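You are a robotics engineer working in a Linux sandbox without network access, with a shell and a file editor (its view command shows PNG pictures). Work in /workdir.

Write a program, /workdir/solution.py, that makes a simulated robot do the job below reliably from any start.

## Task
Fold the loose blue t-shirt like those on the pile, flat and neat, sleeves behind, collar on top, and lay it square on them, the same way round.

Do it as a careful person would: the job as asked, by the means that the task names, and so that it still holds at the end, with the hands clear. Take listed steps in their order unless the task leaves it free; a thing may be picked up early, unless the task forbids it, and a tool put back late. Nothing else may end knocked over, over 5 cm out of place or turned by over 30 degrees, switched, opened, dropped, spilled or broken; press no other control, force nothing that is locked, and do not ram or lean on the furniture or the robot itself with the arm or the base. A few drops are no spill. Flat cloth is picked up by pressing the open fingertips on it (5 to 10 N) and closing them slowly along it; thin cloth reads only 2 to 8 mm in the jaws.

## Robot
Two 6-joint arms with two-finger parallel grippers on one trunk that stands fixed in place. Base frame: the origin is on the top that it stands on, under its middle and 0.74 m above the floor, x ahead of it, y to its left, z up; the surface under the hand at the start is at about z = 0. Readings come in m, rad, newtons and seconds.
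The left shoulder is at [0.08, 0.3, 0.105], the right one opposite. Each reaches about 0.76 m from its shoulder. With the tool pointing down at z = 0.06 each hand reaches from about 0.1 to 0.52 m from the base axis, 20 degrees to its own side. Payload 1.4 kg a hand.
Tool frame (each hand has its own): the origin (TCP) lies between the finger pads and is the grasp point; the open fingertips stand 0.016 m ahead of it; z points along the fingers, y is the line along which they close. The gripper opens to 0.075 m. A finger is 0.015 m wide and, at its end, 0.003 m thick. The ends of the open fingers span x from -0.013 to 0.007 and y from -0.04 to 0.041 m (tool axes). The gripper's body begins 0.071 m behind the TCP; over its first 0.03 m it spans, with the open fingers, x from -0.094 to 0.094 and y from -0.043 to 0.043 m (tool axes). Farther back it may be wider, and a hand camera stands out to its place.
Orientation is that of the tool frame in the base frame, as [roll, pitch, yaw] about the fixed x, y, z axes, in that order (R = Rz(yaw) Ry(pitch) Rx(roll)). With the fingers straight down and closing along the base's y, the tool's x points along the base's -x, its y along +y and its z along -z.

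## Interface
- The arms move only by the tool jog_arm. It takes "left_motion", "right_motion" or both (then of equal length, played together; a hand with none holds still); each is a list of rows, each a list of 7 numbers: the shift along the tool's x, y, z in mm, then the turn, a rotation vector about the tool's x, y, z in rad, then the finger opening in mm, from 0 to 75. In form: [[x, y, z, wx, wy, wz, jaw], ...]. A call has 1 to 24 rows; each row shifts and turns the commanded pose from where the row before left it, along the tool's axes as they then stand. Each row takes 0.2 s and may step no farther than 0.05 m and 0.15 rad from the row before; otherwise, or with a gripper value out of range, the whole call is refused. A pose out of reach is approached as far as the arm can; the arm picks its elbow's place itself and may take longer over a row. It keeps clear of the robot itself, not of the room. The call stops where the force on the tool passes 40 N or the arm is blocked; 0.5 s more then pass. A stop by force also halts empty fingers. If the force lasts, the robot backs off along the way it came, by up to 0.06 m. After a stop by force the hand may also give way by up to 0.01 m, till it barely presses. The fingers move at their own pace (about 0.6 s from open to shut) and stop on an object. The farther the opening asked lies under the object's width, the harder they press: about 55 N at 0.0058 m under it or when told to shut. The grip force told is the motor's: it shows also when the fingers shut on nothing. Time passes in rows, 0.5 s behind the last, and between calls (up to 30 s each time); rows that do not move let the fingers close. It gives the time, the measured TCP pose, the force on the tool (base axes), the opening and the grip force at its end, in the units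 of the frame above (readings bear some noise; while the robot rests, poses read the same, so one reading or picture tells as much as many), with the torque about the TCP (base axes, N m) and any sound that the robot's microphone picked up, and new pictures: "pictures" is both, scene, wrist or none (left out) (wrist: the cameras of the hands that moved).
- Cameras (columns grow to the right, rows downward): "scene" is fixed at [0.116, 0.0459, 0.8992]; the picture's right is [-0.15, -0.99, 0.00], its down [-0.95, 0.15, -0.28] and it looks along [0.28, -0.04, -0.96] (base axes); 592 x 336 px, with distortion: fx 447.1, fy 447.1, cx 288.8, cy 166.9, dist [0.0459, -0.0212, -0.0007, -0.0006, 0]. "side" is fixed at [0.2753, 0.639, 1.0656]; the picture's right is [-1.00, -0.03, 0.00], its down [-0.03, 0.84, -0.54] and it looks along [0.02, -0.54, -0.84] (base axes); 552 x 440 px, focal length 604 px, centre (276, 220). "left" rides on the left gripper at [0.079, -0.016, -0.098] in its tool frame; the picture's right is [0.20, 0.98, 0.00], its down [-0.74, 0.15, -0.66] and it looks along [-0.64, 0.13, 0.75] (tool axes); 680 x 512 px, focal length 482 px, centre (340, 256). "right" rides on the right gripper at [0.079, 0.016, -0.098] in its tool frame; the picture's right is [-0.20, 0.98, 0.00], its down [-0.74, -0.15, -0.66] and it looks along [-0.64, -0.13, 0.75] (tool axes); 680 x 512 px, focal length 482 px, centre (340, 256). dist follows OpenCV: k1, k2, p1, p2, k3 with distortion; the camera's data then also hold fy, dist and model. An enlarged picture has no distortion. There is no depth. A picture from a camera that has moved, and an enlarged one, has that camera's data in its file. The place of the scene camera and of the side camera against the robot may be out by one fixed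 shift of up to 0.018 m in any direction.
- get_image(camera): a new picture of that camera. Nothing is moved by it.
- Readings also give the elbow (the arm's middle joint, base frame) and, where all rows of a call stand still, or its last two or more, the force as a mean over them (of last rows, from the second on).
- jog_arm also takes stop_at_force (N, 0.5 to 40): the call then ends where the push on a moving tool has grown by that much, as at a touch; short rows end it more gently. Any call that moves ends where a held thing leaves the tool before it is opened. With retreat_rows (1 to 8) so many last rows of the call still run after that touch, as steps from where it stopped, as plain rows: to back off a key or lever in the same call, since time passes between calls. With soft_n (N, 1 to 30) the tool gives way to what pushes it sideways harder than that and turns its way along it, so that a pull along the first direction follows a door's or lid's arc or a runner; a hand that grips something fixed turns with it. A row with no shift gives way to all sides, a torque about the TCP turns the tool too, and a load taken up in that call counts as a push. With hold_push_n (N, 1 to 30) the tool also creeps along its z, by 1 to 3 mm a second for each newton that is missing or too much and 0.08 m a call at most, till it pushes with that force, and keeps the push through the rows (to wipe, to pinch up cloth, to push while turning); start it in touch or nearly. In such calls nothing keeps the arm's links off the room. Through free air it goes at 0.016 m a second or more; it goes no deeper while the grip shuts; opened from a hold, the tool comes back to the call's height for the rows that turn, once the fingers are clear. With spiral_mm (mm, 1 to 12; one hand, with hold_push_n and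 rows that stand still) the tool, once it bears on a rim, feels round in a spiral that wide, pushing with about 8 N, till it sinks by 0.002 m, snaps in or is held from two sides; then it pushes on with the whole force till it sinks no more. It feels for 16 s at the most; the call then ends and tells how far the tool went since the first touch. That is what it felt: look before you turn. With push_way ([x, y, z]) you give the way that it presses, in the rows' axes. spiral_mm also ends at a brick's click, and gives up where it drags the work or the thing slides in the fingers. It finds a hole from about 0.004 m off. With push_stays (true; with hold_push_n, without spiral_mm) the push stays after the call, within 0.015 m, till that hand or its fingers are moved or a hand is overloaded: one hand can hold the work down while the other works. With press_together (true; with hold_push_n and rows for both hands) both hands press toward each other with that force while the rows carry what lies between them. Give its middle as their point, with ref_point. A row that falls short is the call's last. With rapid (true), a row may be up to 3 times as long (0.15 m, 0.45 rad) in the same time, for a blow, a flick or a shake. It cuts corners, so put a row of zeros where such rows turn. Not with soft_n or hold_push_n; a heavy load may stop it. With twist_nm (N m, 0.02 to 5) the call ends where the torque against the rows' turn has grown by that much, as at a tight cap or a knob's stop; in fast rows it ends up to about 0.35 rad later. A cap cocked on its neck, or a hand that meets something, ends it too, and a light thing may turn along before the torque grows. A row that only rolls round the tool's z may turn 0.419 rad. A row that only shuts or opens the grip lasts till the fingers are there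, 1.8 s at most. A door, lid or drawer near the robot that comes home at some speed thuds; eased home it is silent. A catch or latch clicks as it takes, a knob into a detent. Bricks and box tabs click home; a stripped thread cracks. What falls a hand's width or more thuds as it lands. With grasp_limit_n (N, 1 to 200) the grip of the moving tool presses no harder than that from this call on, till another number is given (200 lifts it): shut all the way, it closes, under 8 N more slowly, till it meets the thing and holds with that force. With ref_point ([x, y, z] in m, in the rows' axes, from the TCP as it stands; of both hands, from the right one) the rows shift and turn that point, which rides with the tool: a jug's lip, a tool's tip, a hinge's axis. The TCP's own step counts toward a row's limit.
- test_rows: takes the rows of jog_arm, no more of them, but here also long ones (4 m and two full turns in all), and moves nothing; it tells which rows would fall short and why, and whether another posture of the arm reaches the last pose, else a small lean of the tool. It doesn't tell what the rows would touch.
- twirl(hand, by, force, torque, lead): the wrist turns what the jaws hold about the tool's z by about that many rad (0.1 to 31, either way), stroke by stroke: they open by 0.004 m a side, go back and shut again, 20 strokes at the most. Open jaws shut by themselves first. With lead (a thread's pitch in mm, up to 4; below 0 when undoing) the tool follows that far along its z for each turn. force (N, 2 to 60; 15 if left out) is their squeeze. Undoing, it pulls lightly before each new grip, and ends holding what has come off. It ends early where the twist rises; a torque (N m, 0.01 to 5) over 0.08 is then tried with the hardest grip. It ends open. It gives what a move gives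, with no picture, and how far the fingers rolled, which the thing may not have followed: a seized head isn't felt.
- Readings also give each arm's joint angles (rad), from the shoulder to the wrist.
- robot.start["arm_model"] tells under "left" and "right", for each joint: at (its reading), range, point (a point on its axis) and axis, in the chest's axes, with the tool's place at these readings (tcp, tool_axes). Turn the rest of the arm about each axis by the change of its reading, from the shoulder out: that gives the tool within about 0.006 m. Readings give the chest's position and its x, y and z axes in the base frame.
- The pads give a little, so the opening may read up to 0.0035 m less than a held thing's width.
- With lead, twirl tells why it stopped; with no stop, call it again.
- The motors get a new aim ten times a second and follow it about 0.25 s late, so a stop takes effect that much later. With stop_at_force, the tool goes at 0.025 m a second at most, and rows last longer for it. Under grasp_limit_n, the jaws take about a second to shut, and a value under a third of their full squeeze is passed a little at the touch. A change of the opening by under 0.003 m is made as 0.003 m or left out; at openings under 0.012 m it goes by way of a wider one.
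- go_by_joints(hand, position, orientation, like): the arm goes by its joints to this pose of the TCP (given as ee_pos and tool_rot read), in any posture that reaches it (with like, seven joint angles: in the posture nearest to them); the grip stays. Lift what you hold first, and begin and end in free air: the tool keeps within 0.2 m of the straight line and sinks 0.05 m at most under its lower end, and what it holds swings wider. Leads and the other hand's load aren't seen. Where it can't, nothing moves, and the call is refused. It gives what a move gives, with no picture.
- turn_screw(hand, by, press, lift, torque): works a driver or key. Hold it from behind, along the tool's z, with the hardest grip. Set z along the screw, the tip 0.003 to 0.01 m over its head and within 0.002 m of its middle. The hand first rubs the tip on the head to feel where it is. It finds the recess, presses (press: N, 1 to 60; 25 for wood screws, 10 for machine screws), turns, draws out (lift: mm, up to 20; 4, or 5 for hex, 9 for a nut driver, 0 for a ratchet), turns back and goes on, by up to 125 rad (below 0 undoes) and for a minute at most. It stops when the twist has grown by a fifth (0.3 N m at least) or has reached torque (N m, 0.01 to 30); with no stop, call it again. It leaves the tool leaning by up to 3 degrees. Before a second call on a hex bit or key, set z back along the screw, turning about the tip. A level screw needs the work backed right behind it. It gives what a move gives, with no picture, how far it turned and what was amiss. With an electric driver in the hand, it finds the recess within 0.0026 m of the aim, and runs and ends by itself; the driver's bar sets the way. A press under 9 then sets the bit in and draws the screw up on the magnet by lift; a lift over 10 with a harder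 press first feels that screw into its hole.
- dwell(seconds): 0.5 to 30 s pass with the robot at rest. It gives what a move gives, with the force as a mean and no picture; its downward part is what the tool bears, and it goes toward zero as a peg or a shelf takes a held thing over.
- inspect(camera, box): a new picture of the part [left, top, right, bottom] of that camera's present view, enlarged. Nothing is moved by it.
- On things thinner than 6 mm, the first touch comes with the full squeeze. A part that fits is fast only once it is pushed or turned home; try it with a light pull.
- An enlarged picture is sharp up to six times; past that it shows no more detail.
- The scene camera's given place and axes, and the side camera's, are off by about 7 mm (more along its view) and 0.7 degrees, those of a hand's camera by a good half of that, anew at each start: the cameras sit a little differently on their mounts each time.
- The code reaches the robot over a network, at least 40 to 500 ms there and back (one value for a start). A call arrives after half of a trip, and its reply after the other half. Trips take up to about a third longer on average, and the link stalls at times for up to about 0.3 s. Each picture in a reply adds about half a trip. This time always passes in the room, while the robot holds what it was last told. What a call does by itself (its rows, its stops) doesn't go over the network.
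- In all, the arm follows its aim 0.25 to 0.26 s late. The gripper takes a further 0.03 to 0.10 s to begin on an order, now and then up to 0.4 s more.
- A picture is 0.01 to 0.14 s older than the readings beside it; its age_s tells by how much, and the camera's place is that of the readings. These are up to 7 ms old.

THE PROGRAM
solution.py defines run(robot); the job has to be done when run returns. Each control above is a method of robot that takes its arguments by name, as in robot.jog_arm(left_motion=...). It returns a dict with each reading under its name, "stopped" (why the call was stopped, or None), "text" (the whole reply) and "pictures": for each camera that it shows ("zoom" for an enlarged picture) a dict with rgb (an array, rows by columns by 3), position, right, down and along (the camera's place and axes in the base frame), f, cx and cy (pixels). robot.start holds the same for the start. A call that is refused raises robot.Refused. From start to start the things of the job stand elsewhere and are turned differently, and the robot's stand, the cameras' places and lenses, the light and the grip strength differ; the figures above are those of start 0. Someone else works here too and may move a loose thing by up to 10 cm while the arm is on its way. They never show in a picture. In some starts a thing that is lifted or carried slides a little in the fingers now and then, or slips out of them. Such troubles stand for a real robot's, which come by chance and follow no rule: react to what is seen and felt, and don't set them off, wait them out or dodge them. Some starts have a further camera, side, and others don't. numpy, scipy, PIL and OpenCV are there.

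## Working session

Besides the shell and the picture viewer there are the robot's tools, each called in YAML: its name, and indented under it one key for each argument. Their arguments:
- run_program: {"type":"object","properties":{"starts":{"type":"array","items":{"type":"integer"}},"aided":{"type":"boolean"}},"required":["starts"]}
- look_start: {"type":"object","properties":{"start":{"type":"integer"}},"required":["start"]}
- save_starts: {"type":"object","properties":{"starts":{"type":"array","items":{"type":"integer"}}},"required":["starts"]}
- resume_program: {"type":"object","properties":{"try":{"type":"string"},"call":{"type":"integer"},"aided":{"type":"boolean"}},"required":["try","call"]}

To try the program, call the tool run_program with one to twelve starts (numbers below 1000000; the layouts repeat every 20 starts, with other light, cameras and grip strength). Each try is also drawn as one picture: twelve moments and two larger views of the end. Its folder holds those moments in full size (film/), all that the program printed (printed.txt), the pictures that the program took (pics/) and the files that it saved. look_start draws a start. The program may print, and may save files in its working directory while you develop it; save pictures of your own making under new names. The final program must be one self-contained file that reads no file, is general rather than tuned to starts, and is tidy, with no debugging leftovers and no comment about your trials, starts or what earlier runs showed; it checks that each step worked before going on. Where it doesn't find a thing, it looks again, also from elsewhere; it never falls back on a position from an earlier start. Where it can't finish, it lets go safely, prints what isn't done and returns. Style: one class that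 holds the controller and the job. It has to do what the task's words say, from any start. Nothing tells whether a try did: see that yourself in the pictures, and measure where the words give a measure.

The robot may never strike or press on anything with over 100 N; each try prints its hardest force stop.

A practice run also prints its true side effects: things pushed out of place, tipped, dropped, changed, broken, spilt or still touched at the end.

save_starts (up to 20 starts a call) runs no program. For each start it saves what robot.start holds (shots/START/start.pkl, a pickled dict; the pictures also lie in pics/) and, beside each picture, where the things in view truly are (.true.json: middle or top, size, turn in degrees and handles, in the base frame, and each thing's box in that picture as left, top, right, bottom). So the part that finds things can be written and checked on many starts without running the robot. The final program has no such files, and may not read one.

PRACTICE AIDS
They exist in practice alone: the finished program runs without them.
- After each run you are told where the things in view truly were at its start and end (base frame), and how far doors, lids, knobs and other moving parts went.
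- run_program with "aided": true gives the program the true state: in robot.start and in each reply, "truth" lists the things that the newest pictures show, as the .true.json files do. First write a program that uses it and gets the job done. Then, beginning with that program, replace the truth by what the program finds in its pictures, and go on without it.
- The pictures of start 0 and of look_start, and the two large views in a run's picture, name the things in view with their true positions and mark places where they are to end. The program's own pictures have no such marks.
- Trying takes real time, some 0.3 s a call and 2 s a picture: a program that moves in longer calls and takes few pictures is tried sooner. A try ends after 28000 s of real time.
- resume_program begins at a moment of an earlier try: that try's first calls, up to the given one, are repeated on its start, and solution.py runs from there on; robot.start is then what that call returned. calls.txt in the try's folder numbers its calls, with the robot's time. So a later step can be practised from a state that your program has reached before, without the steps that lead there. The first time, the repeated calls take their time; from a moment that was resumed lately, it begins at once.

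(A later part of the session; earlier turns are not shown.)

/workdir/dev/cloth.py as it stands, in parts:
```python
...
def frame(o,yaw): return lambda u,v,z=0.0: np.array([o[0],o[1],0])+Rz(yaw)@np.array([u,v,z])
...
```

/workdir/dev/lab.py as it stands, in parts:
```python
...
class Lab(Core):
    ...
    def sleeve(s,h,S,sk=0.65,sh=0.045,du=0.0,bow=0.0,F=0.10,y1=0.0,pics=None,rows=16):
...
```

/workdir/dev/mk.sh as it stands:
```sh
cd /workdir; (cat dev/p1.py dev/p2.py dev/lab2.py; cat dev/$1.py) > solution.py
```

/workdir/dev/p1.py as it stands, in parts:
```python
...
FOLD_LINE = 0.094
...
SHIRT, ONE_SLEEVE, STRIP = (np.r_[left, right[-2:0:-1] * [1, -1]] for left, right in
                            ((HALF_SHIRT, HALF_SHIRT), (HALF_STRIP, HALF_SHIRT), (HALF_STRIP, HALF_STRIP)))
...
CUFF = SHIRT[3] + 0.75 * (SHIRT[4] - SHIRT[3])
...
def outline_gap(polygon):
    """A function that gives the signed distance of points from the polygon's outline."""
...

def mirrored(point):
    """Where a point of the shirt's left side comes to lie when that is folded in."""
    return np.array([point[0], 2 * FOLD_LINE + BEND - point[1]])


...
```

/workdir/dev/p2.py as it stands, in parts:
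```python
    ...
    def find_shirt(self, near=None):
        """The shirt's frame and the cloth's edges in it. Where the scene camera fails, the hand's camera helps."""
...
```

```bash
cd /workdir && cat dev/p2.py
```

```text
    def overview(self, views, z):
        return np.clip(sum(self.evidence(view, z) for view in views), -1, 1)

    def look_down(self, spot):
        """Pictures from the left hand's camera straight above the spot, with the fingers shut and open."""
        top = heading(self.radial('left', spot) - 0.7)
        R = np.array([np.cross(top, UP), -top, -UP]).T @ self.mount[1].T
        p = np.array([spot[0], spot[1], 0.38]) - 0.03 * top - R @ self.mount[0]
        views = []
        for jaw in (0, 75):
            self.go({'left': (p, R, jaw)})
            views.append(self.snap('left'))
        return views

    def match_shirt(self, views, near):
        """The frame in which the shirt's present outline fits the pictures, the edges in that frame, and a score."""
        yaws = np.arange(-np.pi, np.pi, 0.1) if near is None else near[2] + np.linspace(-0.4, 0.4, 9)
        middle, score = best_match(self.overview(views, 0.003), *outline_pattern(self.cut - [0.25, 0]), yaws, step=3)
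        rough, gap = shifted(middle, -0.25), outline_gap(self.cut)
        points = np.concatenate([on_plane(self.corrected(view), cloth_edge(view), 0.003)[0] for view in views])
        close = points[np.abs(gap(into(rough, points))) < 0.03]
        frame = least_squares(lambda x: np.r_[gap(into(x, close)), 0.1 * (x - rough)], rough,
                              loss='cauchy', f_scale=0.005, x_scale=0.01).x
        if self.cut is STRIP:
            frame = centred(frame, into(frame, points), 0.09, 0.39)
        return frame, into(frame, points), score

    def find_shirt(self, near=None):
        """The shirt's frame and the cloth's edges in it. Where the scene camera fails, the hand's camera helps."""
        self.park(*HANDS)
        views, lookouts = [], list(LOOKOUTS)
        while True:
            scene = self.snap('scene')
            frame, edge, score = self.match_shirt([scene, *views], near)
            if score > 0.55:
                self.bare = (self.evidence(scene, 0.003) < -0.5) & grown(map_mask(out_of(frame, self.cut)), 35)
                return frame, edge
            if not lookouts:
                raise RuntimeError('no shirt lies spread out on the table')
            views += self.look_down(lookouts.pop())
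            self.park('left')

    def undisturbed(self):
        """Whether the table round the shirt is as bare as when the shirt was last found. A spot objects only once."""
        view = self.snap('scene')
        cloth = top_view(self.corrected(view), cloth_and_table(view['rgb'], 0.6)[0], 0.003) > 0.5
        covered = shrunk(cloth & self.bare & self.watched, 5)
        self.watched &= ~grown(covered, 15)
        return covered.sum() < 15

    def find_hem(self, near):
        """The frame of the strip's lower half, from the middle of its hem."""
        view = self.snap('scene')
        edge = into(near, on_plane(self.corrected(view), cloth_edge(view), 0.005)[0])
        hem = edge[(np.abs(edge[:, 0]) < 0.05) & (np.abs(edge[:, 1]) < 0.06), 0]
        u = np.median(hem) if len(hem) > 10 else 0.0
        return centred(shifted(near, u), edge - [u, 0], 0.03, 0.17)

    def see_folded(self, near, z, beside):
        """A folded shirt near this frame, other than the one beside it: its frame, outline and print; or None."""
        for _ in range(3):
            views = self.look_down(near)
            evidence = self.overview(views, z)
            if beside is not None:
                evidence[map_mask(out_of(beside, box(FOLDED + 0.03)))] = 0
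            outline = silhouette(evidence, near)
            if outline is None:
                return None
            frame, size = rectangle(outline, near[2])
            if agree(frame, near, 0.04, np.pi):
                break
            near = frame
        hull = cv2.convexHull(outline)[:, 0]
        inside = shrunk(map_mask(hull), 13)
        face = self.overview(views, z + 0.01) * inside
        score = 1.0
        if self.motif:
            yaws = frame[2] + np.add.outer(np.arange(4) * np.pi / 2, np.linspace(-0.15, 0.15, 7)).ravel()
            turned, score = best_match(face, *self.motif, yaws)
            frame, size = rectangle(outline, turned[2])
        if score < 0.35 or np.abs(size - FOLDED).max() > 0.08:
            return None
        return frame, into(frame, hull), pattern((face - face[inside].mean()) * inside, frame)

    def find_folded(self, near, z, beside, name):
        for spot in (near, *LOOKOUTS):
            found = self.see_folded(spot, z, beside)
            if found:
                return found
        raise RuntimeError(name + ' is not to be seen')

    def find_bundle(self, near, pile):
        """The frame of the shirt that has been folded. Its outline is kept, and its print to tell directions by."""
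        frame, self.outline, self.motif = self.find_folded(near, 0.012, pile, 'the folded shirt')
        return frame

    def check_size(self, leeway):
        if np.abs(np.ptp(self.outline, axis=0) + CELL - FOLDED).max() > leeway:
            raise RuntimeError('the folded shirt has not the size of those on the pile')

    def find_pile(self, near, bundle):
        return self.find_folded(near, 0.03, bundle, 'the pile')[0]

    def see_laid(self, pile):
        """The frame of the shirt on the pile, from its print and sides, and how far cloth juts out over the pile."""
        for aside in (0, -0.04, 0.04):
            views = self.look_down(shifted(pile, 0, aside))
            laid, score = best_match(self.overview(views, 0.062), *self.motif, pile[2] + np.arange(-0.5, 0.5, 0.015))
            outline = silhouette(self.overview(views, 0.052), pile)
            if outline is not None and score > 0.35:
                (u, v), outline = into(pile, laid), into(pile, outline)
                v = (v + outline[:, 1].min() + outline[:, 1].max()) / 3
                skew = wrapped(laid[2] - pile[2]) - PRINT_SKEW
                return shifted(pile, u, v, skew), (np.abs(outline) - FOLDED / 2).max()
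        raise RuntimeError('the folded shirt is not to be seen on the pile')

    # Handling

    def go(self, goals):
        """Swings the hands to (position, rotation, jaw)."""
        if not any(self.play({hand: self.swing(hand, *goal) for hand, goal in goals.items()}) for _ in range(3)):
            raise RuntimeError('an arm cannot get where it is needed')

    def park(self, *hands):
        """Takes the hands out of the scene camera's view of the shirt."""
        rest = {'left': (np.array([0.22, 0.47, 0.15]), tool(0.8, 0.2, 0.8), 75),
                'right': (np.array([0.3, -0.3, 0.13]), tool(0.0, 0.1, 0.0), 75)}
        goals = {hand: rest[hand] for hand in hands if np.linalg.norm(self.planned(hand)[0] - rest[hand][0]) > 0.005}
        if goals:
            self.go(goals)

    def tip(self, hand):
        """The spot on the table under the fingertips."""
        p, R = self.measured(hand)
        return (p + TIP * R[:, 2]) * [1, 1, 0]

    def holds(self, hand, least=0.0006):
        return self.last[hand + '_gripper_width'] > least

    def hover(self, spots, height=0.05):
        """Brings the fingertips over their spots; spots: hand -> (spot, rotation, jaw)."""
        self.go({hand: (self.touching(spot, R, jaw) + height * UP, R, jaw) for hand, (spot, R, jaw) in spots.items()})

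    def press(self, spots, push):
        """Sets the hovering fingertips down on their spots and presses with that force."""
        paths = {}
        for hand, (spot, R, jaw) in spots.items():
            p = self.touching(spot, R, jaw)
            paths[hand] = (self.line(hand, (p + 0.026 * UP, R, jaw, FREE), step=0.015) +
                           [(p + z * UP, R, jaw, FREE) for z in np.linspace(0.02, 0, 6)] +
                           [(p, R, jaw, -share * push * UP) for share in (0.5, 1, 1)])
        return self.play(paths)

    def rise(self, hands, height=0.07):
        poses = {hand: self.planned(hand) for hand in hands}
        self.play({hand: [(p, R, self.jaw[hand], FREE)] + self.line(hand, (p + height * UP, R, self.jaw[hand], FREE))
                   for hand, (p, R) in poses.items()})

    def rub(self, spots, push, friction=0.6):
        """Poses that press the fingertips along a list of (spot, rotation, jaw), against the friction."""
        path = []
        for (before, _, _), (spot, R, jaw) in zip(spots, spots[1:]):
            way = (spot - before) / max(np.linalg.norm(spot - before), 0.004)
            path.append((self.touching(spot, R, jaw), R, jaw, push * (friction * way - UP)))
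        return path

    def pinch(self, grips, push, height=0.045, check=None):
        """Pinches up edges of cloth; grips: hand -> (spot of the inner finger, way to the outer one, rotation, jaw).

        The inner finger stays on its spot while the outer one sweeps the edge toward it. What the friction has held
        the hand back by is measured and made up for before the outer finger meets the edge. A check, if given, has
        to pass just before the hands go down. Gives the hands that have a firm hold.
        """
        lead = {hand: np.zeros(3) for hand in grips}

        def spot(hand, width):
            inner, outward = grips[hand][:2]
            return inner + outward * width / 2000 + lead[hand]

        def sweep(hand, widths):
            _, outward, R, _ = grips[hand]
            return [(self.touching(spot(hand, width), R, width), R, width, -push * (UP + 0.9 * outward * (width > 0)))
                    for width in widths]

        spots = {hand: (spot(hand, jaw), R, jaw) for hand, (_, _, R, jaw) in grips.items()}
        self.hover(spots, height)
        if not ((check is None or check()) and self.press(spots, push) and
                self.play({hand: sweep(hand, jaw - np.array([0, 6, 12, 12])) for hand, (_, _, jaw) in spots.items()})):
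            return []
        for hand in grips:
            lead[hand] = np.clip((spot(hand, self.jaw[hand]) - self.tip(hand)) * [0.8, 0.8, 0], -0.012, 0.012)
        self.play({hand: sweep(hand, [*np.linspace(self.jaw[hand], 0, 8), 0, 0]) for hand in grips})
        return [hand for hand in grips if self.holds(hand, 0.0013) and not self.holds(hand, 0.02)]

    def carry(self, paths):
        """Moves pinched cloth along the paths till their end or till it slips; gives the index of the pose reached."""
        first, route = next(iter(paths.items()))
        reached = 0
        for _ in range(3):
            if self.play({hand: path[reached:] for hand, path in paths.items()}):
                return len(route) - 1
            here = self.measured(first)[0]
            reached = int(np.argmin([np.linalg.norm(pose[0] - here) for pose in route]))
            if not all(map(self.holds, paths)):
                break
        return reached

    def let_go(self, ways, wipe=0.02, jaw=30, lift=0.07):
        """Opens the jaws and wipes the pinched edge out along the way given for each hand."""
        paths = {}
        for hand, way in ways.items():
            p, R = self.planned(hand)
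            paths[hand] = [(p, R, max(width, self.jaw[hand]), FREE) for width in (14, jaw, jaw)] + self.line(
                hand, (p + wipe * way + 0.006 * UP, R, jaw, FREE), (p + (wipe + 0.005) * way + lift * UP, R, jaw, FREE),
                step=0.02, start=(p, R, jaw, FREE))
        if not self.play(paths):
            self.rise(ways, lift)

    def shove(self, frames, push):
        """Slides and turns folded cloth through these frames under the left hand's open fingertips."""
        slack = np.clip(0.5 * (frames[-1][2] - frames[0][2]), -0.18, 0.18)
        frames = [frame + [0, 0, slack * t] for frame, t in zip(frames, np.linspace(0, 1, len(frames)))]
        yaw = np.mean([self.radial('left', frame) - frame[2] for frame in frames])
        lean = np.clip(3 * (max(self.reach('left', frame) for frame in frames) - 0.42), 0, 0.5)
        spots = [(place(frame, 0, 0, 0.006), tool(frame[2] + yaw, lean, frame[2] + yaw), 75) for frame in frames]
        self.hover({'left': spots[0]})
        if self.press({'left': spots[0]}, push):
            self.play({'left': self.rub(spots + spots[-1:], push)})
        self.rise(['left'])

    # Laying the shirt out

    def work_place(self, shirt, edge):
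        """The frame nearest to the best one in which the shirt lies clear of the other cloth that is in view."""
        others = out_of(shirt, edge[outline_gap(SHIRT)(edge) > 0.035])
        gap = outline_gap(self.cut)
        frames = np.linspace(WORK, WORK + ASIDE, 14)
        return next((frame for frame in frames if np.sum(gap(into(frame, others)) < 0.05) < 10), frames[-1])

    def slide_shirt(self, start, goal):
        """Slides the shirt over the table under both hands, each placed so that it draws more cloth than it pushes."""
        holds, spots = {}, {}
        for hand, side in SIDE.items():
            v = side * min(0.135, (side * self.cut[:, 1]).max() - 0.04)
            shift = place(goal, 0.23, v) - place(start, 0.23, v)
            ahead = shift @ heading(start[2]) / max(np.linalg.norm(shift), 0.001)
            holds[hand] = (max(0.22 + 0.12 * ahead, 0.0 if self.cut is SHIRT else 0.2), v)
            spot = place(start, *holds[hand], 0.002)
            spots[hand] = (spot, tool(start[2], 0.3 * (spot[0] > 0.45), start[2]), 40)

        def slid(hand, t):
            (u, v), (_, R, jaw) = holds[hand], spots[hand]
            frame, taut = start + (goal - start) * t, 0.002 * SIDE[hand] * min(1, 3 * t)
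            return place(frame, u, v + taut, 0.002), turn((frame[2] - start[2]) * UP) @ R, jaw

        way = max(np.linalg.norm(place(goal, *hold) - place(start, *hold)) for hold in holds.values())
        steps = np.linspace(0, 1, int(way / 0.015) + 3)
        self.hover(spots)
        if self.undisturbed() and self.press(spots, 4):
            self.play({hand: self.rub([slid(hand, t) for t in steps], 4) for hand in HANDS})
        self.rise(HANDS)

    def put_right(self, slack, shirt=None):
        """Slides the shirt to where both hands reach all of it, and gives its frame.

        The flat shirt is first brought in line and then drawn toward the robot, which pulls out any pleat.
        """
        for slides in range(6):
            shirt, edge = self.find_shirt(shirt)
            if abs(shirt[2]) > 1.2:
                raise RuntimeError('the shirt does not lie with its hem toward the robot')
            goal = self.work_place(shirt, edge)
            if agree(shirt, goal, slack + 0.003 * slides, 3 * slack + 0.015 * slides):
                return shirt
            if self.cut is SHIRT and max(abs(into(goal, shirt)[1]) / 0.025, abs(shirt[2] - goal[2]) / 0.09) > 1:
                goal = shifted(goal, 0.04)
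            self.slide_shirt(shirt, goal)
        raise RuntimeError('the shirt cannot be slid before the robot')

    def calibrate(self, shirt):
        """Finds the errors of arms and cameras from the flat shirt's outline; says whether the pictures agree."""
        views = [self.snap('scene')]
        for hand, side in SIDE.items():
< truncated lines 285-351 >
...1], axis=0)
                flap = (rim, mirrored(rim), 0.0)
        raise RuntimeError(f'the {hand} sleeve does not stay folded in')

    def fold_sides(self, shirt):
        """Folds the shirt to a strip and gives its frame."""
        halfway = self.fold_side('left', shirt, ONE_SLEEVE)
        if not agree(halfway, shirt, 0.04, 0.15):
            halfway = self.put_right(0.028, halfway)
        return self.fold_side('right', halfway, STRIP)

    @staticmethod
    def shoulder_tool(hand, strip, forward, splay):
        """A hand that leans in from its side, so that both have room at the narrow strip, and forward."""
        inward = strip[2] - SIDE[hand] * np.pi / 2
        return turn(-forward * heading(strip[2] + np.pi / 2)) @ tool(inward + SIDE[hand] * splay, 0.48, inward)

    def take_shoulders(self, strip, edge):
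        """Pinches up the far corners of the strip; says whether both hands hold."""
        corners, ways = {}, {}
        for (hand, side), flank in zip(SIDE.items(), flanks(edge, 0.395)):
            v = flank - side * 0.006
            top = edge[(np.abs(edge[:, 0] - 0.43) < 0.025) & (np.abs(edge[:, 1] - v + side * 0.004) < 0.005), 0]
            corners[hand] = place(strip, min(np.median(top), 0.438) if len(top) else 0.43, v, -0.001)
            ways[hand] = heading(strip[2] + side * SPLAY)
        empty = list(HANDS)
        for depth, push, check in ((0.044, 3, self.undisturbed), (0.05, 4, None)):
            held = self.pinch({hand: (corners[hand] - depth * ways[hand], ways[hand],
                                      self.shoulder_tool(hand, strip, 0.01, SPLAY), 1000 * depth + 20)
                               for hand in empty}, push, check=check)
            empty = [hand for hand in empty if hand not in held]
            if not empty:
                return True
            self.let_go({hand: ways[hand] for hand in empty}, wipe=0.005, lift=0.04)
            if len(empty) == 2:
                return False
        self.let_go({hand: heading(strip[2]) for hand in HANDS if hand not in empty}, wipe=0.01, lift=0.05)
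        return False

    def lay_over(self, strip, middle):
        """Draws the held strip away from the robot and lays its shoulders on the hem. Gives the frame of the result.

        If a shoulder slips early, the strip is laid back, and it gives None.
        """
        pull, ahead = 0.11, heading(strip[2])
        start = {hand: self.tip(hand) for hand in HANDS}

        def pulled(hand, t):
            tip = start[hand] + pull * t * ahead + 0.025 * min(1, 4 * t) * UP
            return holding(tip, self.shoulder_tool(hand, strip, 0.45 * t, SPLAY))

        def arched(hand, angle):
            t = (1 - np.cos(angle)) / 2
            far = start[hand] + pull * ahead + 0.025 * UP
            near = place(lower, 0.42 - into(lower, far)[0], into(strip, far)[1] - middle + 0.005, 0.038)
            forward = 0.45 - 0.4 * t + 0.2 * np.sin(angle)
            R = self.shoulder_tool(hand, strip + (lower - strip) * t, forward, SPLAY * (1 - t))
            return holding(far + (near - far) * t + 0.11 * np.sin(angle) * UP, R)

        self.carry({hand: [pulled(hand, t) for t in np.linspace(0, 1, 10)] for hand in HANDS})
        if all(map(self.holds, HANDS)):
            lower = self.find_hem(shifted(strip, pull))
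            paths = {hand: [arched(hand, angle) for angle in np.linspace(0, np.pi, 21)] for hand in HANDS}
            reached = self.carry(paths)
            if reached > 15:
                self.let_go({hand: -heading(lower[2]) for hand in HANDS}, wipe=0.03, lift=0.06)
                return shifted(lower, 0.095, 0, np.pi)
            self.play({hand: path[reached::-1] for hand, path in paths.items()})
        self.let_go({hand: ahead for hand in HANDS}, wipe=0.005, lift=0.05)
        return None

    def uncurl(self, bundle):
        """If the folded shirt is short, strokes its collar end outward, in case it stands up. Gives its frame."""
        if np.ptp(self.outline[:, 0]) > FOLDED[0] - 0.015:
            return bundle
        R = tool(self.handy_yaw('left', bundle, bundle[2]))
        start, end = (self.touching(place(bundle, u, 0, 0.047), R, 75) for u in (-0.01, 0.12))
        self.go({'left': (start + 0.05 * UP, R, 75)})
        self.play({'left': self.line('left', (start, R, 75, FREE), (end, R, 75, FREE), step=0.015)})
        self.rise(['left'])
        return self.find_bundle(bundle, None)

    def fold_half(self, strip):
        """Folds the strip in two, collar on top, and gives the frame of the result."""
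        home = strip
        for _ in range(6):
            strip, edge = self.find_shirt(strip)
            if not agree(strip, home, 0.04, 0.15):
                self.shove([shifted(frame, 0.07) for frame in np.linspace(strip, home, 12)], 3.5)
            elif self.take_shoulders(strip, edge):
                bundle = self.lay_over(strip, flanks(edge, 0.395).mean())
                if bundle is not None:
                    self.park('right')
                    return self.uncurl(self.find_bundle(bundle, None))
        raise RuntimeError('the shoulders cannot be laid on the hem')

    # Stacking

    @staticmethod
    def route(start, goal):
        """Frames from start to goal that swing out round the pile."""
        middle = np.array([goal[0], 0.7 * start[1] + 0.3 * goal[1], (start[2] + goal[2]) / 2])
        steps = int(max(np.linalg.norm((goal - start)[:2]) / 0.015, abs(goal[2] - start[2]) / 0.1)) + 3
        return [(1 - t) ** 2 * start + 2 * t * (1 - t) * middle + t ** 2 * goal for t in np.linspace(0, 1, steps)]

    @staticmethod
    def waiting_place(pile):
        """The frame beside the pile from which the folded shirt, drawn by its left side, trails onto the pile."""
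        options = []
        for swivel in np.arange(-0.6, 1.2, 0.03):
            frame = last = swivelled(shifted(pile, *TRAIL), PIVOT, -swivel)
            while apart(out_of(frame, box(FOLDED)), out_of(pile, box(FOLDED))) < 0.04:
                frame = shifted(frame, *(-0.05 * GRIP))
            swept = np.r_[out_of(frame, box(FOLDED)), out_of(last, box(FOLDED))].astype(np.float32)
            cramped = max(0, swept[:, 0].max() - 0.64) + max(0, -apart(cv2.convexHull(swept)[:, 0], LEFT_FOOT))
            options.append((abs(swivel) + 30 * cramped, frame))
        return min(options, key=lambda option: option[0])[1]

    def drag(self, bundle, pile, attempt):
        """Pinches all layers of the folded shirt at its left side and draws it onto the pile; says if it got there."""
        forward = GRIP / np.linalg.norm(GRIP)
        bearing = np.arctan2(forward[1], forward[0])
        outward = heading(bundle[2] + bearing)
        rim = CELL + 0.001 * sum(encloses(self.outline, r * forward) for r in np.arange(0.001, 0.15, 0.001))
        depth, jaw, lean = (0.055, 75, 0.1) if attempt else (0.041, 66, 0.18)
        held = (rim - depth) * forward
        R = tool(bundle[2] + bearing - np.pi / 2, lean, bundle[2] + bearing + np.pi)
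        if not (self.pinch({'left': (place(bundle, *held, -0.001), outward, R, jaw)}, 3, 0.07) and
                self.holds('left', 0.0047 - 0.001 * attempt)):
            self.let_go({'left': outward}, wipe=0.012, jaw=40)
            return False
        goal = shifted(pile, *TRAIL)
        swivel = wrapped(goal[2] - bundle[2])
        frames = [swivelled(goal, PIVOT, -angle) for angle in swivel * np.linspace(1, 0, int(abs(swivel) / 0.08) + 2)]
        frames = [*np.linspace(bundle, np.r_[frames[0][:2], bundle[2]], 18, endpoint=False), *frames]
        spots = np.array([place(frame, *held) for frame in frames])
        way = np.r_[0, np.cumsum(np.linalg.norm(np.diff(spots, axis=0), axis=1))]
        lifts = np.interp(way, [0, 0.03, 0.07, way[-1] - 0.08, way[-1]], [0, 0.06, 0.13, 0.13, PILE_TOP + 0.02])
        path = []
        for frame, spot, z in zip(frames, spots, lifts):
            tilt = turn([-0.1, 0, 0]) @ turn([0, 0.2 * min(1, z / 0.06), 0])
            path.append(holding(spot + z * UP, turn((frame[2] + bearing - np.pi / 2) * UP) @ tilt @ DOWN))
        self.carry({'left': path[:1] + self.line('left', *path[1:], step=0.02, start=path[0])})
        short = np.linalg.norm(self.tip('left') - spots[-1])
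        self.let_go({'left': heading(pile[2] + bearing)}, wipe=0.012, jaw=40, lift=0.09)
        return short < 0.11

    def bring_to_pile(self, bundle):
        """Turns the folded shirt the pile's way round, shoves it beside it and draws it on; gives the pile's frame."""
        self.check_size(1.5 * NEAT)
        pile, fresh, drags = self.find_pile(LOOKOUTS[0], bundle), True, 0
        for moves in range(12):
            goal = self.waiting_place(pile)
            # Clockwise, the fingertip next to the collar draws the cloth away from it and leaves it smooth.
            angle = wrapped(goal[2] - bundle[2] + 1) - 1
            goal[2] = bundle[2] + max(angle, -3.2)
            if abs(angle) > 0.9:
                goal[:2] = place(WORK, 0.24, 0.0)[:2]
            if not agree(bundle, goal, 0.014 + 0.002 * moves, 0.06 + 0.01 * moves):
                self.shove(self.route(bundle, goal), np.clip(2.5 + moves, 3.5, 7))
                bundle, fresh = self.find_bundle(goal, pile), False
            elif not fresh:
                pile, fresh = self.find_pile(pile, bundle), True
            elif self.drag(bundle, pile, drags):
                return pile
            else:
                bundle, drags = self.find_bundle(bundle, pile), drags + 1
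        raise RuntimeError('the folded shirt does not follow the hand')

    def best_tug(self, laid, size, goal):
        """The point of the rim, its outward way, the pull on it and the turn that best bring the corners to their goal.

        Cloth only follows a pull that leads outward. Gives None if no pull within reach would help.
        """
        corners = box(size)
        wanted = (into(laid, out_of(goal, corners)) - corners).ravel()
        rims = [((u, side * size[1] / 2), (0, side)) for side in (1, -1) for u in (-0.07, -0.035, 0, 0.035, 0.06)]
        rims += [((-size[0] / 2, v), (-1, 0)) for v in np.linspace(-0.06, 0.06, 5)]
        rims += [((size[0] / 2 - 0.018, v), (1, 0)) for v in (-0.075, 0.075)]
        options = []
        for rim, outward in np.array(rims):
            held = rim - 0.03 * outward
            spin = held[::-1] * [-1, 1] / (held @ held + 0.0056)
            motion = np.concatenate([np.eye(2) + np.outer((corner - held)[::-1] * [-1, 1], spin) for corner in corners])
            ways = np.array([outward + 0.8 * outward[::-1], outward - 0.8 * outward[::-1]]).T
            fit = lsq_linear(motion @ ways, wanted, bounds=(0, 0.05))
            pull = ways @ fit.x
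            if self.reach('left', out_of(laid, held)) > 0.185 and fit.cost < 0.3 * wanted @ wanted:
                options.append((fit.cost + 0.3 * (pull @ outward[::-1]) ** 2, (rim, outward, pull, spin @ pull)))
        return min(options, key=lambda option: option[0])[1] if options else None

    def tug(self, laid, rim, outward, pull, spin):
        """Pinches the rim of the shirt on the pile and draws it toward its goal."""
        bearing = laid[2] + np.arctan2(outward[1], outward[0])
        spot = place(laid, *(rim - 0.034 * outward), PILE_TOP - 0.001)
        R = tool(self.handy_yaw('left', spot, bearing + np.pi / 2), 0.14, bearing + np.pi)
        if self.pinch({'left': (spot, heading(bearing), R, 48)}, 2.5):
            start, R = self.tip('left') + PILE_TOP * UP, self.planned('left')[1]
            way = place(laid, *(pull + 0.012 * outward)) - place(laid, 0, 0)
            arc = ((0, 0), (0.1, 0.012), (0.3, 0.022), (0.55, 0.025), (0.8, 0.024), (1, 0.02), (1, 0.02))
            self.carry({'left': [holding(start + t * way + z * UP, turn(t * spin * UP) @ R) for t, z in arc]})
        self.let_go({'left': heading(bearing)}, wipe=0.012, jaw=40, lift=0.07)

    def pat_flat(self, frame):
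        """Presses the shirt on the pile flat with the fingertips, row by row from its fold to its collar."""
        limits = FOLDED / 2 - 0.02
        points = [(-limits[0], v) for v in np.linspace(-1, 1, 5) * limits[1]]
        points += [(u, v) for u in np.linspace(-0.052, 0.068, 4) for v in (limits[1], 0, -limits[1])]
        for point in np.array(points):
            # The hand stands sideways, which keeps its camera off the arm.
            yaw = self.radial('left', out_of(frame, point)) + 1.4
            room = limits - 0.02 * np.abs(heading(yaw + np.pi / 2 - frame[2])[:2])
            spot = place(frame, *np.clip(point, -room, room), PILE_TOP + 0.008)
            if self.reach('left', spot) > 0.13:
                spots = {'left': (spot, tool(yaw), 40)}
                self.hover(spots)
                self.press(spots, 5)
                self.rise(['left'], 0.05)

    def square_up(self, pile):
        """Tugs the shirt on the pile till its corners lie over those of the pile, pats it flat and looks it over."""
        goal, size = shifted(pile, 0.004), np.ptp(self.outline, axis=0) + CELL
        laid, _ = self.see_laid(pile)
        for tugs in range(4):
            tug = self.best_tug(laid, size, goal)
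            if misfit(laid, goal, size) < 0.013 + 0.002 * tugs or tug is None:
                break
            self.tug(laid, *tug)
            laid, _ = self.see_laid(pile)
        if misfit(laid, goal, size) < 2 * NEAT:
            self.pat_flat((laid + goal) / 2)
        laid, jut = self.see_laid(pile)
        if max(misfit(laid, goal, size), jut) > NEAT:
            raise RuntimeError('the edges of the shirt do not lie over those of the pile')
        self.check_size(NEAT)

    # The job

    def withdraw(self):
        """Lets go of whatever is held and takes the hands clear."""
        for hand in HANDS:
            self.anchor(hand)
            if self.planned(hand)[0][2] < 0.12 or self.jaw[hand] < 14:
                self.let_go({hand: np.zeros(3)}, lift=0.09)
        self.go({'left': (np.array([0.1, 0.56, 0.27]), tool(1.5, 0.4, 1.5), 75),
                 'right': (np.array([0.3, -0.3, 0.18]), tool(0.0), 75)})

    def run(self):
        """Takes the steps in turn; each is handed the frame that the one before it gave."""
        todo = [('laying the shirt out', self.lay_out), ('folding its sleeves in', self.fold_sides),
                ('folding it in two', self.fold_half), ('laying it on the pile', self.bring_to_pile),
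                ('making it lie square and flat', self.square_up)]
        frame = None
        try:
            while todo:
                frame = todo[0][1](frame)
                todo.pop(0)
        except (RuntimeError, ValueError, self.robot.Refused) as reason:
            print(f"Not done: {', '.join(name for name, _ in todo)} ({reason}).")
        try:
            self.withdraw()
        except (RuntimeError, self.robot.Refused) as reason:
            print(f'Not done: taking the hands clear ({reason}).')


def run(robot):
    ShirtFolder(robot).run()
```

```bash
cd /workdir && sed -n 280,362p dev/p2.py
```

```text
    def calibrate(self, shirt):
        """Finds the errors of arms and cameras from the flat shirt's outline; says whether the pictures agree."""
        views = [self.snap('scene')]
        for hand, side in SIDE.items():
            for u, v, yaw, lean, toward in ((0.12, 0.12, -0.9, 0.1, -0.9), (0.38, 0.18, -2.1, 0.2, -0.8),
                                            (0.33, 0.2, -1.57, 0.2, -1.2)):
                self.go({hand: (place(shirt, u, side * v, 0.125), tool(side * yaw, lean, side * toward), 75)})
                views.append(self.snap(hand))
            self.park(hand)
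        before = dict(self.errors)
        if self.undisturbed() and np.mean(self.fit_cameras(views, shirt)) > 0.75:
            return True
        self.errors = before
        return False

    def lay_out(self, shirt):
        """Brings the flat shirt before the robot and calibrates on it; gives its frame."""
        for hand in HANDS:
            self.anchor(hand)
        if not any(self.calibrate(self.put_right(0.022, shirt)) for _ in range(3)):
            raise RuntimeError('the cameras do not agree on the shirt')
        return self.put_right(0.018)

    # Folding

    def lay_flap(self, hand, shirt, rim, goal, splay):
        """Takes the cloth at this point of its rim and lays that at the goal; both are given as for the left side."""
        side = SIDE[hand]
        ahead, across = heading(shirt[2]), side * heading(shirt[2] + np.pi / 2)
        outward = heading(shirt[2] + side * (np.pi / 2 + splay))

        def rotation(t):
            yaw = shirt[2] + side * splay * (1 - t)
            return tool(yaw, 0.18 * (1 - t), yaw - side * np.pi / 2)

        spot = place(shirt, rim[0], side * rim[1], -0.001) - 0.025 * outward
        if not self.pinch({hand: (spot, outward, rotation(0), 46)}, 2.5, check=self.undisturbed):
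            self.let_go({hand: outward}, wipe=0.005)
            return
        start = self.tip(hand)
        end = place(shirt, goal[0], side * (goal[1] + (spot - start) @ outward), 0.018 if side > 0 else 0.024)
        path = []
        for angle in np.linspace(0, np.pi, 17):
            t = (1 - np.cos(angle)) / 2
            tip = start + (end - start) * t + (0.045 * UP - 0.03 * ahead) * np.sin(angle)
            path.append(holding(tip, rotation(t)))
        self.carry({hand: path})
        self.let_go({hand: -across})

    def fold_side(self, hand, shirt, folded):
        """Lays a sleeve, with its side of the body, over the back, until nothing is left outside the fold line."""
        side, flat = SIDE[hand], self.cut
        flap = sleeve = (CUFF, mirrored(CUFF) + [SKEW, 0], 0.55)
        for _ in range(5):
            self.lay_flap(hand, shirt, *flap)
            self.cut = folded
            shirt, edge = self.find_shirt(shirt)
            # The second fold is judged from the first.
            v = flanks(edge, 0.25)[0] - FOLD_LINE if folded is STRIP else 0.0
            shirt, edge = shifted(shirt, 0, v), edge - [0, v]
            edge = edge[outline_gap(flat)(edge) < 0.015] * [1, side]
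            outside = edge[edge[:, 1] > FOLD_LINE + 0.025]
            if len(outside) < 15:
                return shirt
            if cKDTree(outside).query(CUFF)[0] < 0.025:
                self.cut = flat
                shirt, edge = self.find_shirt(shirt)
                edge = edge * [1, side]
                flap = (edge[cKDTree(edge).query(CUFF)[1]], *sleeve[1:])
            else:
                rim = np.median(outside[outside[:, 1] > outside[:, 1].max() - 0.01], axis=0)
                flap = (rim, mirrored(rim), 0.0)
        raise RuntimeError(f'the {hand} sleeve does not stay folded in')

    def fold_sides(self, shirt):
        """Folds the shirt to a strip and gives its frame."""
        halfway = self.fold_side('left', shirt, ONE_SLEEVE)
        if not agree(halfway, shirt, 0.04, 0.15):
            halfway = self.put_right(0.028, halfway)
        return self.fold_side('right', halfway, STRIP)

    @staticmethod
```

```bash
cd /workdir && cat dev/lab2.py dev/e29.py; cat dev/wd.py; cat dev/last2.py; ls runs | tail -20
```

```text
import builtins, time, os, sys, json, pickle
_log=open('log.txt','w')
def print(*a,**k):
    builtins.print(*a,**k,file=_log); _log.flush()
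np.set_printoptions(precision=3,suppress=True,linewidth=200)
LAY={0.364:0,0.369:1,0.317:2,0.305:3,0.329:4,0.44:5,0.337:6,0.378:7,0.414:8,0.356:9,0.496:10,0.413:11,0.361:12,0.428:13,0.372:14,0.386:15,0.366:16,0.463:17,0.309:18,0.37:19}
class Lab(ShirtFolder):
    wrist=()
    oblique=False
    def __init__(s,robot):
        super().__init__(robot); s.t0=time.time(); s.n=0; s.truth=robot.start.get('truth')
        jog=robot.jog_arm
        class Rb:
            def __getattr__(_,k): return getattr(robot,k)
            def jog_arm(_,**k):
                r=jog(**k)
                if r['stopped'] or 'out of reach' in r['text']: print('STOP',r['stopped'],[(np.round(r[h+'_joint angles'],2),r[h+'_contact_force']) for h in HANDS if h+'_motion' in k],r['text'][-200:] if not r['stopped'] else '')
                return r
        s.robot=Rb()
    def side_view(s,pile,name):
        c=np.array([pile[0],pile[1],0.06])
        s.go({'left':(np.array([0.1,0.56,0.27]),tool(1.5,0.4,1.5),75)})
        a=np.arctan2(c[1]+0.25,c[0]-0.2); s.go({'right':(c*[1,1,0]-0.33*heading(a)+0.13*UP,tool(a,0.62,a),75)})
        v=s.robot.get_image(camera='right')['pictures']['right']; uv=project(v,c[None])[0]
        r=s.robot.inspect(camera='right',box=[int(max(0,uv[0]-230)),int(max(0,uv[1]-110)),int(min(680,uv[0]+230)),int(min(512,uv[1]+110))]); cv2.imwrite('ob_%s.png'%name,r['pictures']['zoom']['rgb'][::-1,::-1,::-1])
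        s.park('right')
    def match_shirt(s,*a):
        r=super().match_shirt(*a); print('shirt',r[0],round(r[2],2)); return r
    def undisturbed(s):
        r=super().undisturbed()
        if not r: print('strayed')
        return r
    def fit_cameras(s,*a):
        r=super().fit_cameras(*a); print('cal',np.array(r)); return r
    def see_folded(s,*a):
        r=super().see_folded(*a); print('folded',*((r[0],np.ptp(r[1],axis=0)+CELL) if r else ['none'])); return r
    def see_laid(s,pile):
        laid,jut=super().see_laid(pile); size=np.ptp(s.outline,axis=0)+CELL
        print('onpile',into(pile,laid),round(laid[2]-pile[2],2)); print('off',round(misfit(laid,shifted(pile,0.004),size),3),round(jut,3))
        if s.truth: s.tell('laid')
        return laid,jut
    def tug(s,*a): print('tug',*a[1:]); super().tug(*a)
    def fold_half(s,*a):
        s.zoom('sides'); r=super().fold_half(*a); s.zoom('half',P=(0.3,0,0),half=0.24); return r
    def drag(s,*a):
        s.zoom('staged',P=(0.42,0.22,0),half=0.24); return super().drag(*a)
    def pat_flat(s,frame):
        if s.oblique: s.side_view(frame,'0')
        super().pat_flat(frame)
        if s.oblique: s.side_view(frame,'1')
    def chain(s):
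        f=sys._getframe(2); o=[]
        while f and f.f_code.co_name not in('run','trial') and len(o)<3:
            if f.f_code.co_name!='<genexpr>': o.append(f.f_code.co_name)
            f=f.f_back
        return '.'.join(o[::-1])
    def play(s,paths,**kw):
        tag=s.chain()
        if any(tag.endswith(w) for w in s.wrist): kw['pictures']='wrist'
        ok=super().play(paths,**kw); r=s.last
        o='%s rt%.0f t%.1f %s'%(tag,time.time()-s.t0,r['time'],r['stopped'] or '')
        for h in paths:
            p,R=s.measured(h); c,C=paths[h][-1][:2]
            o+='\n    %s p%s err%s rot%s F%s w%.1f'%(h[0],np.round(p*1000).astype(int),np.round((p-c)*1000).astype(int),np.round(np.degrees(turn_vector(R@C.T))).astype(int),np.round(r[h+'_contact_force']).astype(int),r[h+'_gripper_width']*1000)
        ex=[l for l in r['text'].split('\n') if not l.startswith(('left_','right_','chest','time:','left joints','right joints','stopped','pictures','stops so'))]
        print(o,*(['\n    >>',ex] if ex else []))
        for c,p in r.get('pictures',{}).items(): s.save(tag.split('.')[-1]+'_'+c,dict(p,name=c,q=s.joints(c)))
        return ok
    def save(s,name,p):
        f='%02d_%s'%(s.n,name); s.n+=1; p=s.corrected(p)
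        cv2.imwrite(f+'.png',p['rgb'][...,::-1])
        json.dump({k:(v.tolist() if isinstance(v,np.ndarray) else v) for k,v in p.items() if k!='rgb'},open(f+'.json','w'))
    def snap(s,name):
        v=super().snap(name); s.save(s.chain().split('.')[-1]+'_'+name,v)
        return v
    def zoom(s,name,P=(0.33,0,0),half=0.3):
        c=s.robot.start['pictures']['scene']
        uv=project(c,np.array([P]))[0]; w=c['f']*half/np.linalg.norm(np.array(P)-c['position']); H,W=c['rgb'].shape[:2]
        box=[int(max(0,uv[0]-w)),int(max(0,uv[1]-w*.8)),int(min(W,uv[0]+w)),int(min(H,uv[1]+w*.8))]
        r=s.robot.inspect(camera='scene',box=box); s.save(name,dict(r['pictures']['zoom'],name='scene'))
        if r.get('truth'): s.truth=r['truth']; print(name,s.shirt())
    def tell(s,name):
        r=s.robot.get_image(camera='scene' if name=='dragging' else 'left')
        if name=='dragging': s.save(name,dict(r['pictures']['scene'],name='scene')); print('hand',s.tip('left'))
        if r.get('truth'):
            s.truth=r['truth']; t=s.truth; t=t['things'] if isinstance(t,dict) else t
            print(name,s.shirt()); print('piles',[(x['centre'],x['yaw']) for x in t if 'yaw' in x])
    def checkpoint(s,name,**k):
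        pickle.dump(dict(errors=s.errors,motif=s.motif,time=s.last['time'],**k),open(name+'.pkl','wb'))
    def shirt(s):
        t=s.truth; t=t['things'] if isinstance(t,dict) else t
        return ([x for x in t if x['name']=='blue t-shirt']+[None])[0]
    def true_frame(s):
        t=s.shirt(); oc=np.array(t['own_corners']); o=(oc[0]+oc[1])/2; a=np.array(t['neck'])-o
        return np.array([o[0],o[1],np.arctan2(a[1],a[0])])

def run(robot):
    try: trial(robot)
    except Exception:
        import traceback; print(traceback.format_exc()); builtins.print('EXC')
def trial(robot):
    Lab(robot).run()
"""usage: wd.py runs...: widths along the strip, and of the bundle at its stages"""
import sys,glob,re,os,json
import numpy as np,cv2
exec(open('/workdir/dev/p1.py').read())
np.set_printoptions(precision=0,suppress=True,linewidth=220)
num=lambda s:[float(x) for x in re.findall(r'-?\d+\.?\d*(?:e-?\d+)?',s)]
def load(f):
    c=json.load(open(f[:-4]+'.json')); c={k:(np.array(v) if isinstance(v,list) else v) for k,v in c.items()}; c['rgb']=cv2.imread(f)[...,::-1].copy(); return c
def sil(fs,z,near):
    ev=0
    for f in fs:
        c=load(f); cl,tb=cloth_and_table(c['rgb']); ev=ev+top_view(c,1.0*cl-tb,z)
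    return silhouette(np.clip(ev,-1,1),near)
P=np.load('/workdir/dev/piles.npy'); A=[]
for d in sys.argv[1:]:
    k=int(re.sub('.*start','',d))%20; L=open(d+'/log.txt').read().split('\n')
    i=[j for j,l in enumerate(L) if l.startswith('sides')][0]; fr=np.array(num([l for l in L[:i] if l.startswith('shirt')][-1])[:3])
    q=into(fr,sil(glob.glob(d+'/*_sides.png'),0.008,place(fr,0.2,0)))
    def lr(q,us): return [[q[np.abs(q[:,0]-u)<0.006,1].max()+0.001,-q[np.abs(q[:,0]-u)<0.006,1].min()+0.001] for u in us]
    s=np.array(lr(q,(0.025,0.11,0.21,0.31,0.39)))*1000; row=[*s[:,0],*s[:,1]]
    fs=sorted(glob.glob(d+'/[0-9]*_look_down_left.png'),key=lambda f:int(os.path.basename(f).split('_')[0]))
    b=np.array(num([l for l in L if l.startswith('folded')][0])[:3]); n=int(os.path.basename(glob.glob(d+'/*_half.png')[0]).split('_')[0])
    pre=[f for f in fs if int(os.path.basename(f).split('_')[0])<n][-2:]
    q=into(b,sil(pre,0.015,b)); row+=list(np.array(lr(q,(-0.08,0,0.075))).sum(1)*1000)
    o=sil(fs[-2:],0.057,P[k]); f2,_=rectangle(o,P[k][2]); row+=list(np.array(lr(into(f2,o),(-0.08,0,0.075))).sum(1)*1000)
    A.append(row); r=np.array(row); print(d[-4:],'L',r[:5],'R',r[5:10],'half',r[10:13],'end',r[13:])
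for r in (np.mean(A,0),np.std(A,0)): print('     L',r[:5],'R',r[5:10],'half',r[10:13],'end',r[13:])
"""usage: last2.py out cols runs... : for the bare program: the last overhead pair, with the pile's outline as the same camera saw it before"""
import sys,glob,re,os,json
import numpy as np,cv2
exec(open('/workdir/dev/p1.py').read())
P=np.load('/workdir/dev/piles.npy'); out,cols=sys.argv[1],int(sys.argv[2]); ims=[]; RES=0.0009
def load(f):
    c=json.load(open(f[:-4]+'.json')); c={k:(np.array(v) if isinstance(v,list) else v) for k,v in c.items()}; c['rgb']=cv2.imread(f)[...,::-1].copy(); return c
def sil(pair,z,near):
    ev=0
    for c in pair:
        cl,tb=cloth_and_table(c['rgb']); ev=ev+top_view(c,1.0*cl-tb,z)
    return silhouette(np.clip(ev,-1,1),near)
for d in sys.argv[3:]:
    k=int(re.sub('.*start','',d))%20; C=[load(f) for f in sorted(glob.glob(d+'/pics/*_left.png'))]
    C=[c for c in C if c['position'][2]>0.33 and c['along'][2]<-0.97]; pairs=[C[i:i+2] for i in range(0,len(C)-1,2)]
    best=None
    for pr in pairs[:-2]:
        dist=np.linalg.norm(pr[0]['position'][:2]-pairs[-1][0]['position'][:2])
        if dist>0.06: continue
        o=sil(pr,0.03,P[k]); fr,size=rectangle(o,P[k][2])
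        if np.abs(size-[0.221,0.187]).max()<0.008 and (best is None or dist<best[0]-0.004): best=(dist,fr,size)
    pile=best[1] if best else P[k]
    o=sil(pairs[-1],0.057,pile); fr,size=rectangle(o,pile[2]); q=into(pile,o)*1000
    print(re.sub('.*start','',d),'size %.0f x %.0f'%tuple(size*1000),'turn %.0f deg'%np.degrees(wrapped(fr[2]-pile[2])),'u %.0f..%.0f v %.0f..%.0f'%(q[:,0].min(),q[:,0].max(),q[:,1].min(),q[:,1].max()),'pile seen' if best else 'pile from truth')
    u,v=np.meshgrid(np.arange(0.16,-0.16,-RES),np.arange(0.145,-0.145,-RES),indexing='ij'); xy=out_of(pile,np.stack([u,v],-1)); L=[]
    for c in pairs[-1]:
        px=(project(c,np.dstack([xy,0*u+0.057]))-0.5).astype(np.float32); L.append(cv2.remap(c['rgb'],px[...,0],px[...,1],cv2.INTER_LINEAR)[...,::-1].copy())
    g=L[1].astype(int); dark=(np.ptp(g,axis=2)<0.3*g.max(2)+6)&(g.max(2)<0.45*np.percentile(g.max(2),95))
    dark=grown(shrunk(dark,5),13); im=np.where(dark[...,None],L[0],L[1]); im=(255*(im/255.)**0.7).astype(np.uint8)
    cv2.rectangle(im,(int((0.145-0.0945)/RES),int((0.16-0.1145)/RES)),(int((0.145+0.0945)/RES),int((0.16+0.1145)/RES)),(0,255,0),1)
    cv2.putText(im,re.sub('.*start','',d),(3,14),0,0.5,(0,0,200),2); ims.append(im)
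while len(ims)%cols: ims.append(ims[0]*0)
cv2.imwrite(out,np.vstack([np.hstack(ims[i:i+cols]) for i in range(0,len(ims),cols)]))
041_start331
041_start332
042_start326
043_start326
044_start326
045_start326
046_start330
046_start333
046_start334
046_start335
046_start336
046_start337
046_start338
046_start339
046_start344
046_start346
046_start348
046_start366
047_start344
048_start344
```

```bash
cd /workdir && cp dev/p1.py dev/p1_v30.py && cp dev/p2.py dev/p2_v30.py && python3 - <<'E'
p=open('dev/p2.py').read()
old="""            outside = edge[edge[:, 1] > FOLD_LINE + 0.025]
            if len(outside) < 15:
                return shirt
            if cKDTree(outside).query(CUFF)[0] < 0.025:
                self.cut = flat
                shirt, edge = self.find_shirt(shirt)
                edge = edge * [1, side]
                flap = (edge[cKDTree(edge).query(CUFF)[1]], *sleeve[1:])
            else:
                rim = np.median(outside[outside[:, 1] > outside[:, 1].max() - 0.01], axis=0)
                flap = (rim, mirrored(rim), 0.0)
"""
new="""            if np.sum(edge[:, 1] > FOLD_LINE + 0.025) < 15:
                return shirt
            if cKDTree(edge).query(CUFF)[0] < 0.025:
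                self.cut = flat
                shirt, edge = self.find_shirt(shirt)
                corner = outermost(edge[outline_gap(flat)(edge) < 0.015] * [1, side])
                flap = (corner + CUFF - SHIRT[4], *sleeve[1:])
            else:
                flap = (outermost(edge), mirrored(outermost(edge)), 0.0)
"""
assert old in p
open('dev/p2.py','w').write(p.replace(old,new))
p=open('dev/p1.py').read()
old='''def mirrored(point):'''
new='''def outermost(edge):
    """The point of the edge that lies farthest to the left of its frame."""
    return np.median(edge[edge[:, 1] > edge[:, 1].max() - 0.008], axis=0)


def mirrored(point):'''
open('dev/p1.py','w').write(p.replace(old,new))
E
cat dev/e32.py; sh dev/mk.sh e32
```

```text
def resumed(robot,k):
    robot.start['arm_model']=pickle.load(open('/workdir/shots/%d/start.pkl'%k,'rb'))['arm_model']
    robot.start['pictures']={**robot.get_image(camera='left')['pictures'],**robot.get_image(camera='scene')['pictures']}
    b=Lab(robot); b.errors=pickle.load(open('/workdir/dev/cal.pkl','rb'))
    for h in HANDS: b.anchor(h)
    return b
def trial(robot):
    b=resumed(robot,4); b.cut=ONE_SLEEVE
    f=b.find_shirt(np.array([0.085,0.013,-0.014]))[0]
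    f=b.fold_side('right',f,STRIP)
    b.square_up(b.bring_to_pile(b.fold_half(f))); b.withdraw()
```

resume_program:
  try: "046_start344"
  call: 60

```text
start 344: the program ran to its end; ended at 415 s after 150 calls; force stops 0; side effects: none; picture: runs/049_start344/film.png
truly, at the start (base frame, m): blue t-shirt middle [0.329, -0.058, 0.002], its own corners (two of the hem, then the upper outer ends) [[0.153, -0.283, 0.002], [0.06, 0.037, 0.002], [0.369, 0.216, 0.003], [0.509, -0.269, 0.003]], the middle of its top edge [0.524, -0.002, 0.002], 100% lying open; folded blue t-shirt middle [0.317, 0.372, 0.031], turned -115.0 degrees; folded blue t-shirt middle [0.31, 0.37, 0.01], turned -118.0 degrees
truly, at the end (base frame, m): blue t-shirt middle [0.317, 0.371, 0.053], its own corners (two of the hem, then the upper outer ends) [[0.411, 0.381, 0.048], [0.346, 0.272, 0.051], [0.363, 0.373, 0.047], [0.318, 0.434, 0.051]], the middle of its top edge [0.424, 0.336, 0.042], 28% lying open; folded blue t-shirt middle [0.317, 0.375, 0.031], turned -115.0 degrees; folded blue t-shirt middle [0.31, 0.37, 0.01], turned -118.0 degrees
```

```bash
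cd /workdir && grep -v "^    " runs/049_start344/log.txt | cut -c1-150 | head -90; python3 dev/last.py /tmp/a.png 1 runs/049_start344
```

```text
shirt [ 0.085  0.013 -0.014] 0.83
pinch.hover.go rt3 t117.0 
lay_flap.pinch.press rt5 t120.1 
fold_side.lay_flap.pinch rt9 t121.5 
fold_side.lay_flap.pinch rt16 t124.1 
fold_side.lay_flap.let_go rt24 t126.5 
find_shirt.park.go rt25 t128.3 
shirt [ 0.087 -0.04   0.085] 0.79
shirt [ 0.085  0.013 -0.014] 0.83
pinch.hover.go rt28 t131.0 
lay_flap.pinch.press rt31 t134.0 
fold_side.lay_flap.pinch rt33 t135.4 
fold_side.lay_flap.pinch rt45 t138.0 
fold_side.lay_flap.carry rt62 t142.1 
fold_side.lay_flap.let_go rt68 t145.3 
find_shirt.park.go rt70 t148.3 
shirt [0.085 0.001 0.023] 0.83
shirt [0.085 0.001 0.023] 0.84
pinch.hover.go rt75 t153.5 
take_shoulders.pinch.press rt82 t156.5 
fold_half.take_shoulders.pinch rt88 t158.2 
fold_half.take_shoulders.pinch rt102 t160.8 
fold_half.lay_over.carry rt115 t163.4 
fold_half.lay_over.carry rt138 t168.5 
fold_half.lay_over.let_go rt182 t180.3 
fold_half.park.go rt187 t184.0 
see_folded.look_down.go rt190 t190.5 
see_folded.look_down.go rt192 t192.1 
folded [ 0.268  0.021 -3.107] [0.222 0.187]
see_folded.look_down.go rt195 t196.3 
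see_folded.look_down.go rt196 t197.7 
see_folded.look_down.go rt198 t199.4 
see_folded.look_down.go rt200 t200.8 
folded [ 0.318  0.376 -0.45 ] [0.218 0.185]
shove.hover.go rt205 t206.4 
bring_to_pile.shove.press rt218 t209.2 
bring_to_pile.shove rt272 t217.5 
bring_to_pile.shove.rise rt279 t219.0 
see_folded.look_down.go rt285 t228.6 
see_folded.look_down.go rt286 t230.6 
folded [ 0.314  0.016 -0.007] [0.215 0.188]
shove.hover.go rt291 t237.0 
bring_to_pile.shove.press rt302 t239.8 
bring_to_pile.shove rt316 t242.3 
bring_to_pile.shove.rise rt324 t243.7 
see_folded.look_down.go rt328 t250.0 
see_folded.look_down.go rt330 t252.0 
folded [ 0.322  0.113 -0.51 ] [0.219 0.189]
shove.hover.go rt335 t258.8 
bring_to_pile.shove.press rt350 t261.6 
bring_to_pile.shove rt358 t263.0 
bring_to_pile.shove.rise rt364 t264.4 
see_folded.look_down.go rt366 t269.1 
see_folded.look_down.go rt368 t270.8 
folded [ 0.323  0.117 -0.387] [0.218 0.188]
see_folded.look_down.go rt372 t275.3 
see_folded.look_down.go rt374 t276.8 
folded [ 0.32   0.376 -0.448] [0.218 0.185]
pinch.hover.go rt380 t284.2 
drag.pinch.press rt388 t287.2 
drag.drag.pinch rt396 t288.6 
drag.drag.pinch rt412 t291.3 
drag.drag.carry rt448 t297.9 
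drag.drag.let_go rt457 t300.5 
see_laid.look_down.go rt460 t306.1 
see_laid.look_down.go rt462 t307.6 
onpile [0.009 0.001] 0.01
off 0.006 0.005
pat_flat.hover.go rt467 t313.1 
pat_flat.pat_flat.press rt478 t315.9 
pat_flat.pat_flat.rise rt485 t317.3 
pat_flat.hover.go rt486 t318.3 
pat_flat.pat_flat.press rt495 t321.1 
pat_flat.pat_flat.rise rt502 t322.5 
pat_flat.hover.go rt503 t323.6 
pat_flat.pat_flat.press rt512 t326.4 
pat_flat.pat_flat.rise rt519 t327.8 
pat_flat.hover.go rt519 t328.8 
pat_flat.pat_flat.press rt530 t331.6 
pat_flat.pat_flat.rise rt540 t333.0 
pat_flat.hover.go rt542 t333.8 
pat_flat.pat_flat.press rt554 t336.6 
pat_flat.pat_flat.rise rt562 t338.1 
pat_flat.hover.go rt563 t339.0 
pat_flat.pat_flat.press rt576 t341.9 
pat_flat.pat_flat.rise rt584 t343.3 
pat_flat.hover.go rt586 t344.3 
pat_flat.pat_flat.press rt597 t347.1 
pat_flat.pat_flat.rise rt605 t348.5 
pat_flat.hover.go rt605 t349.8 
```

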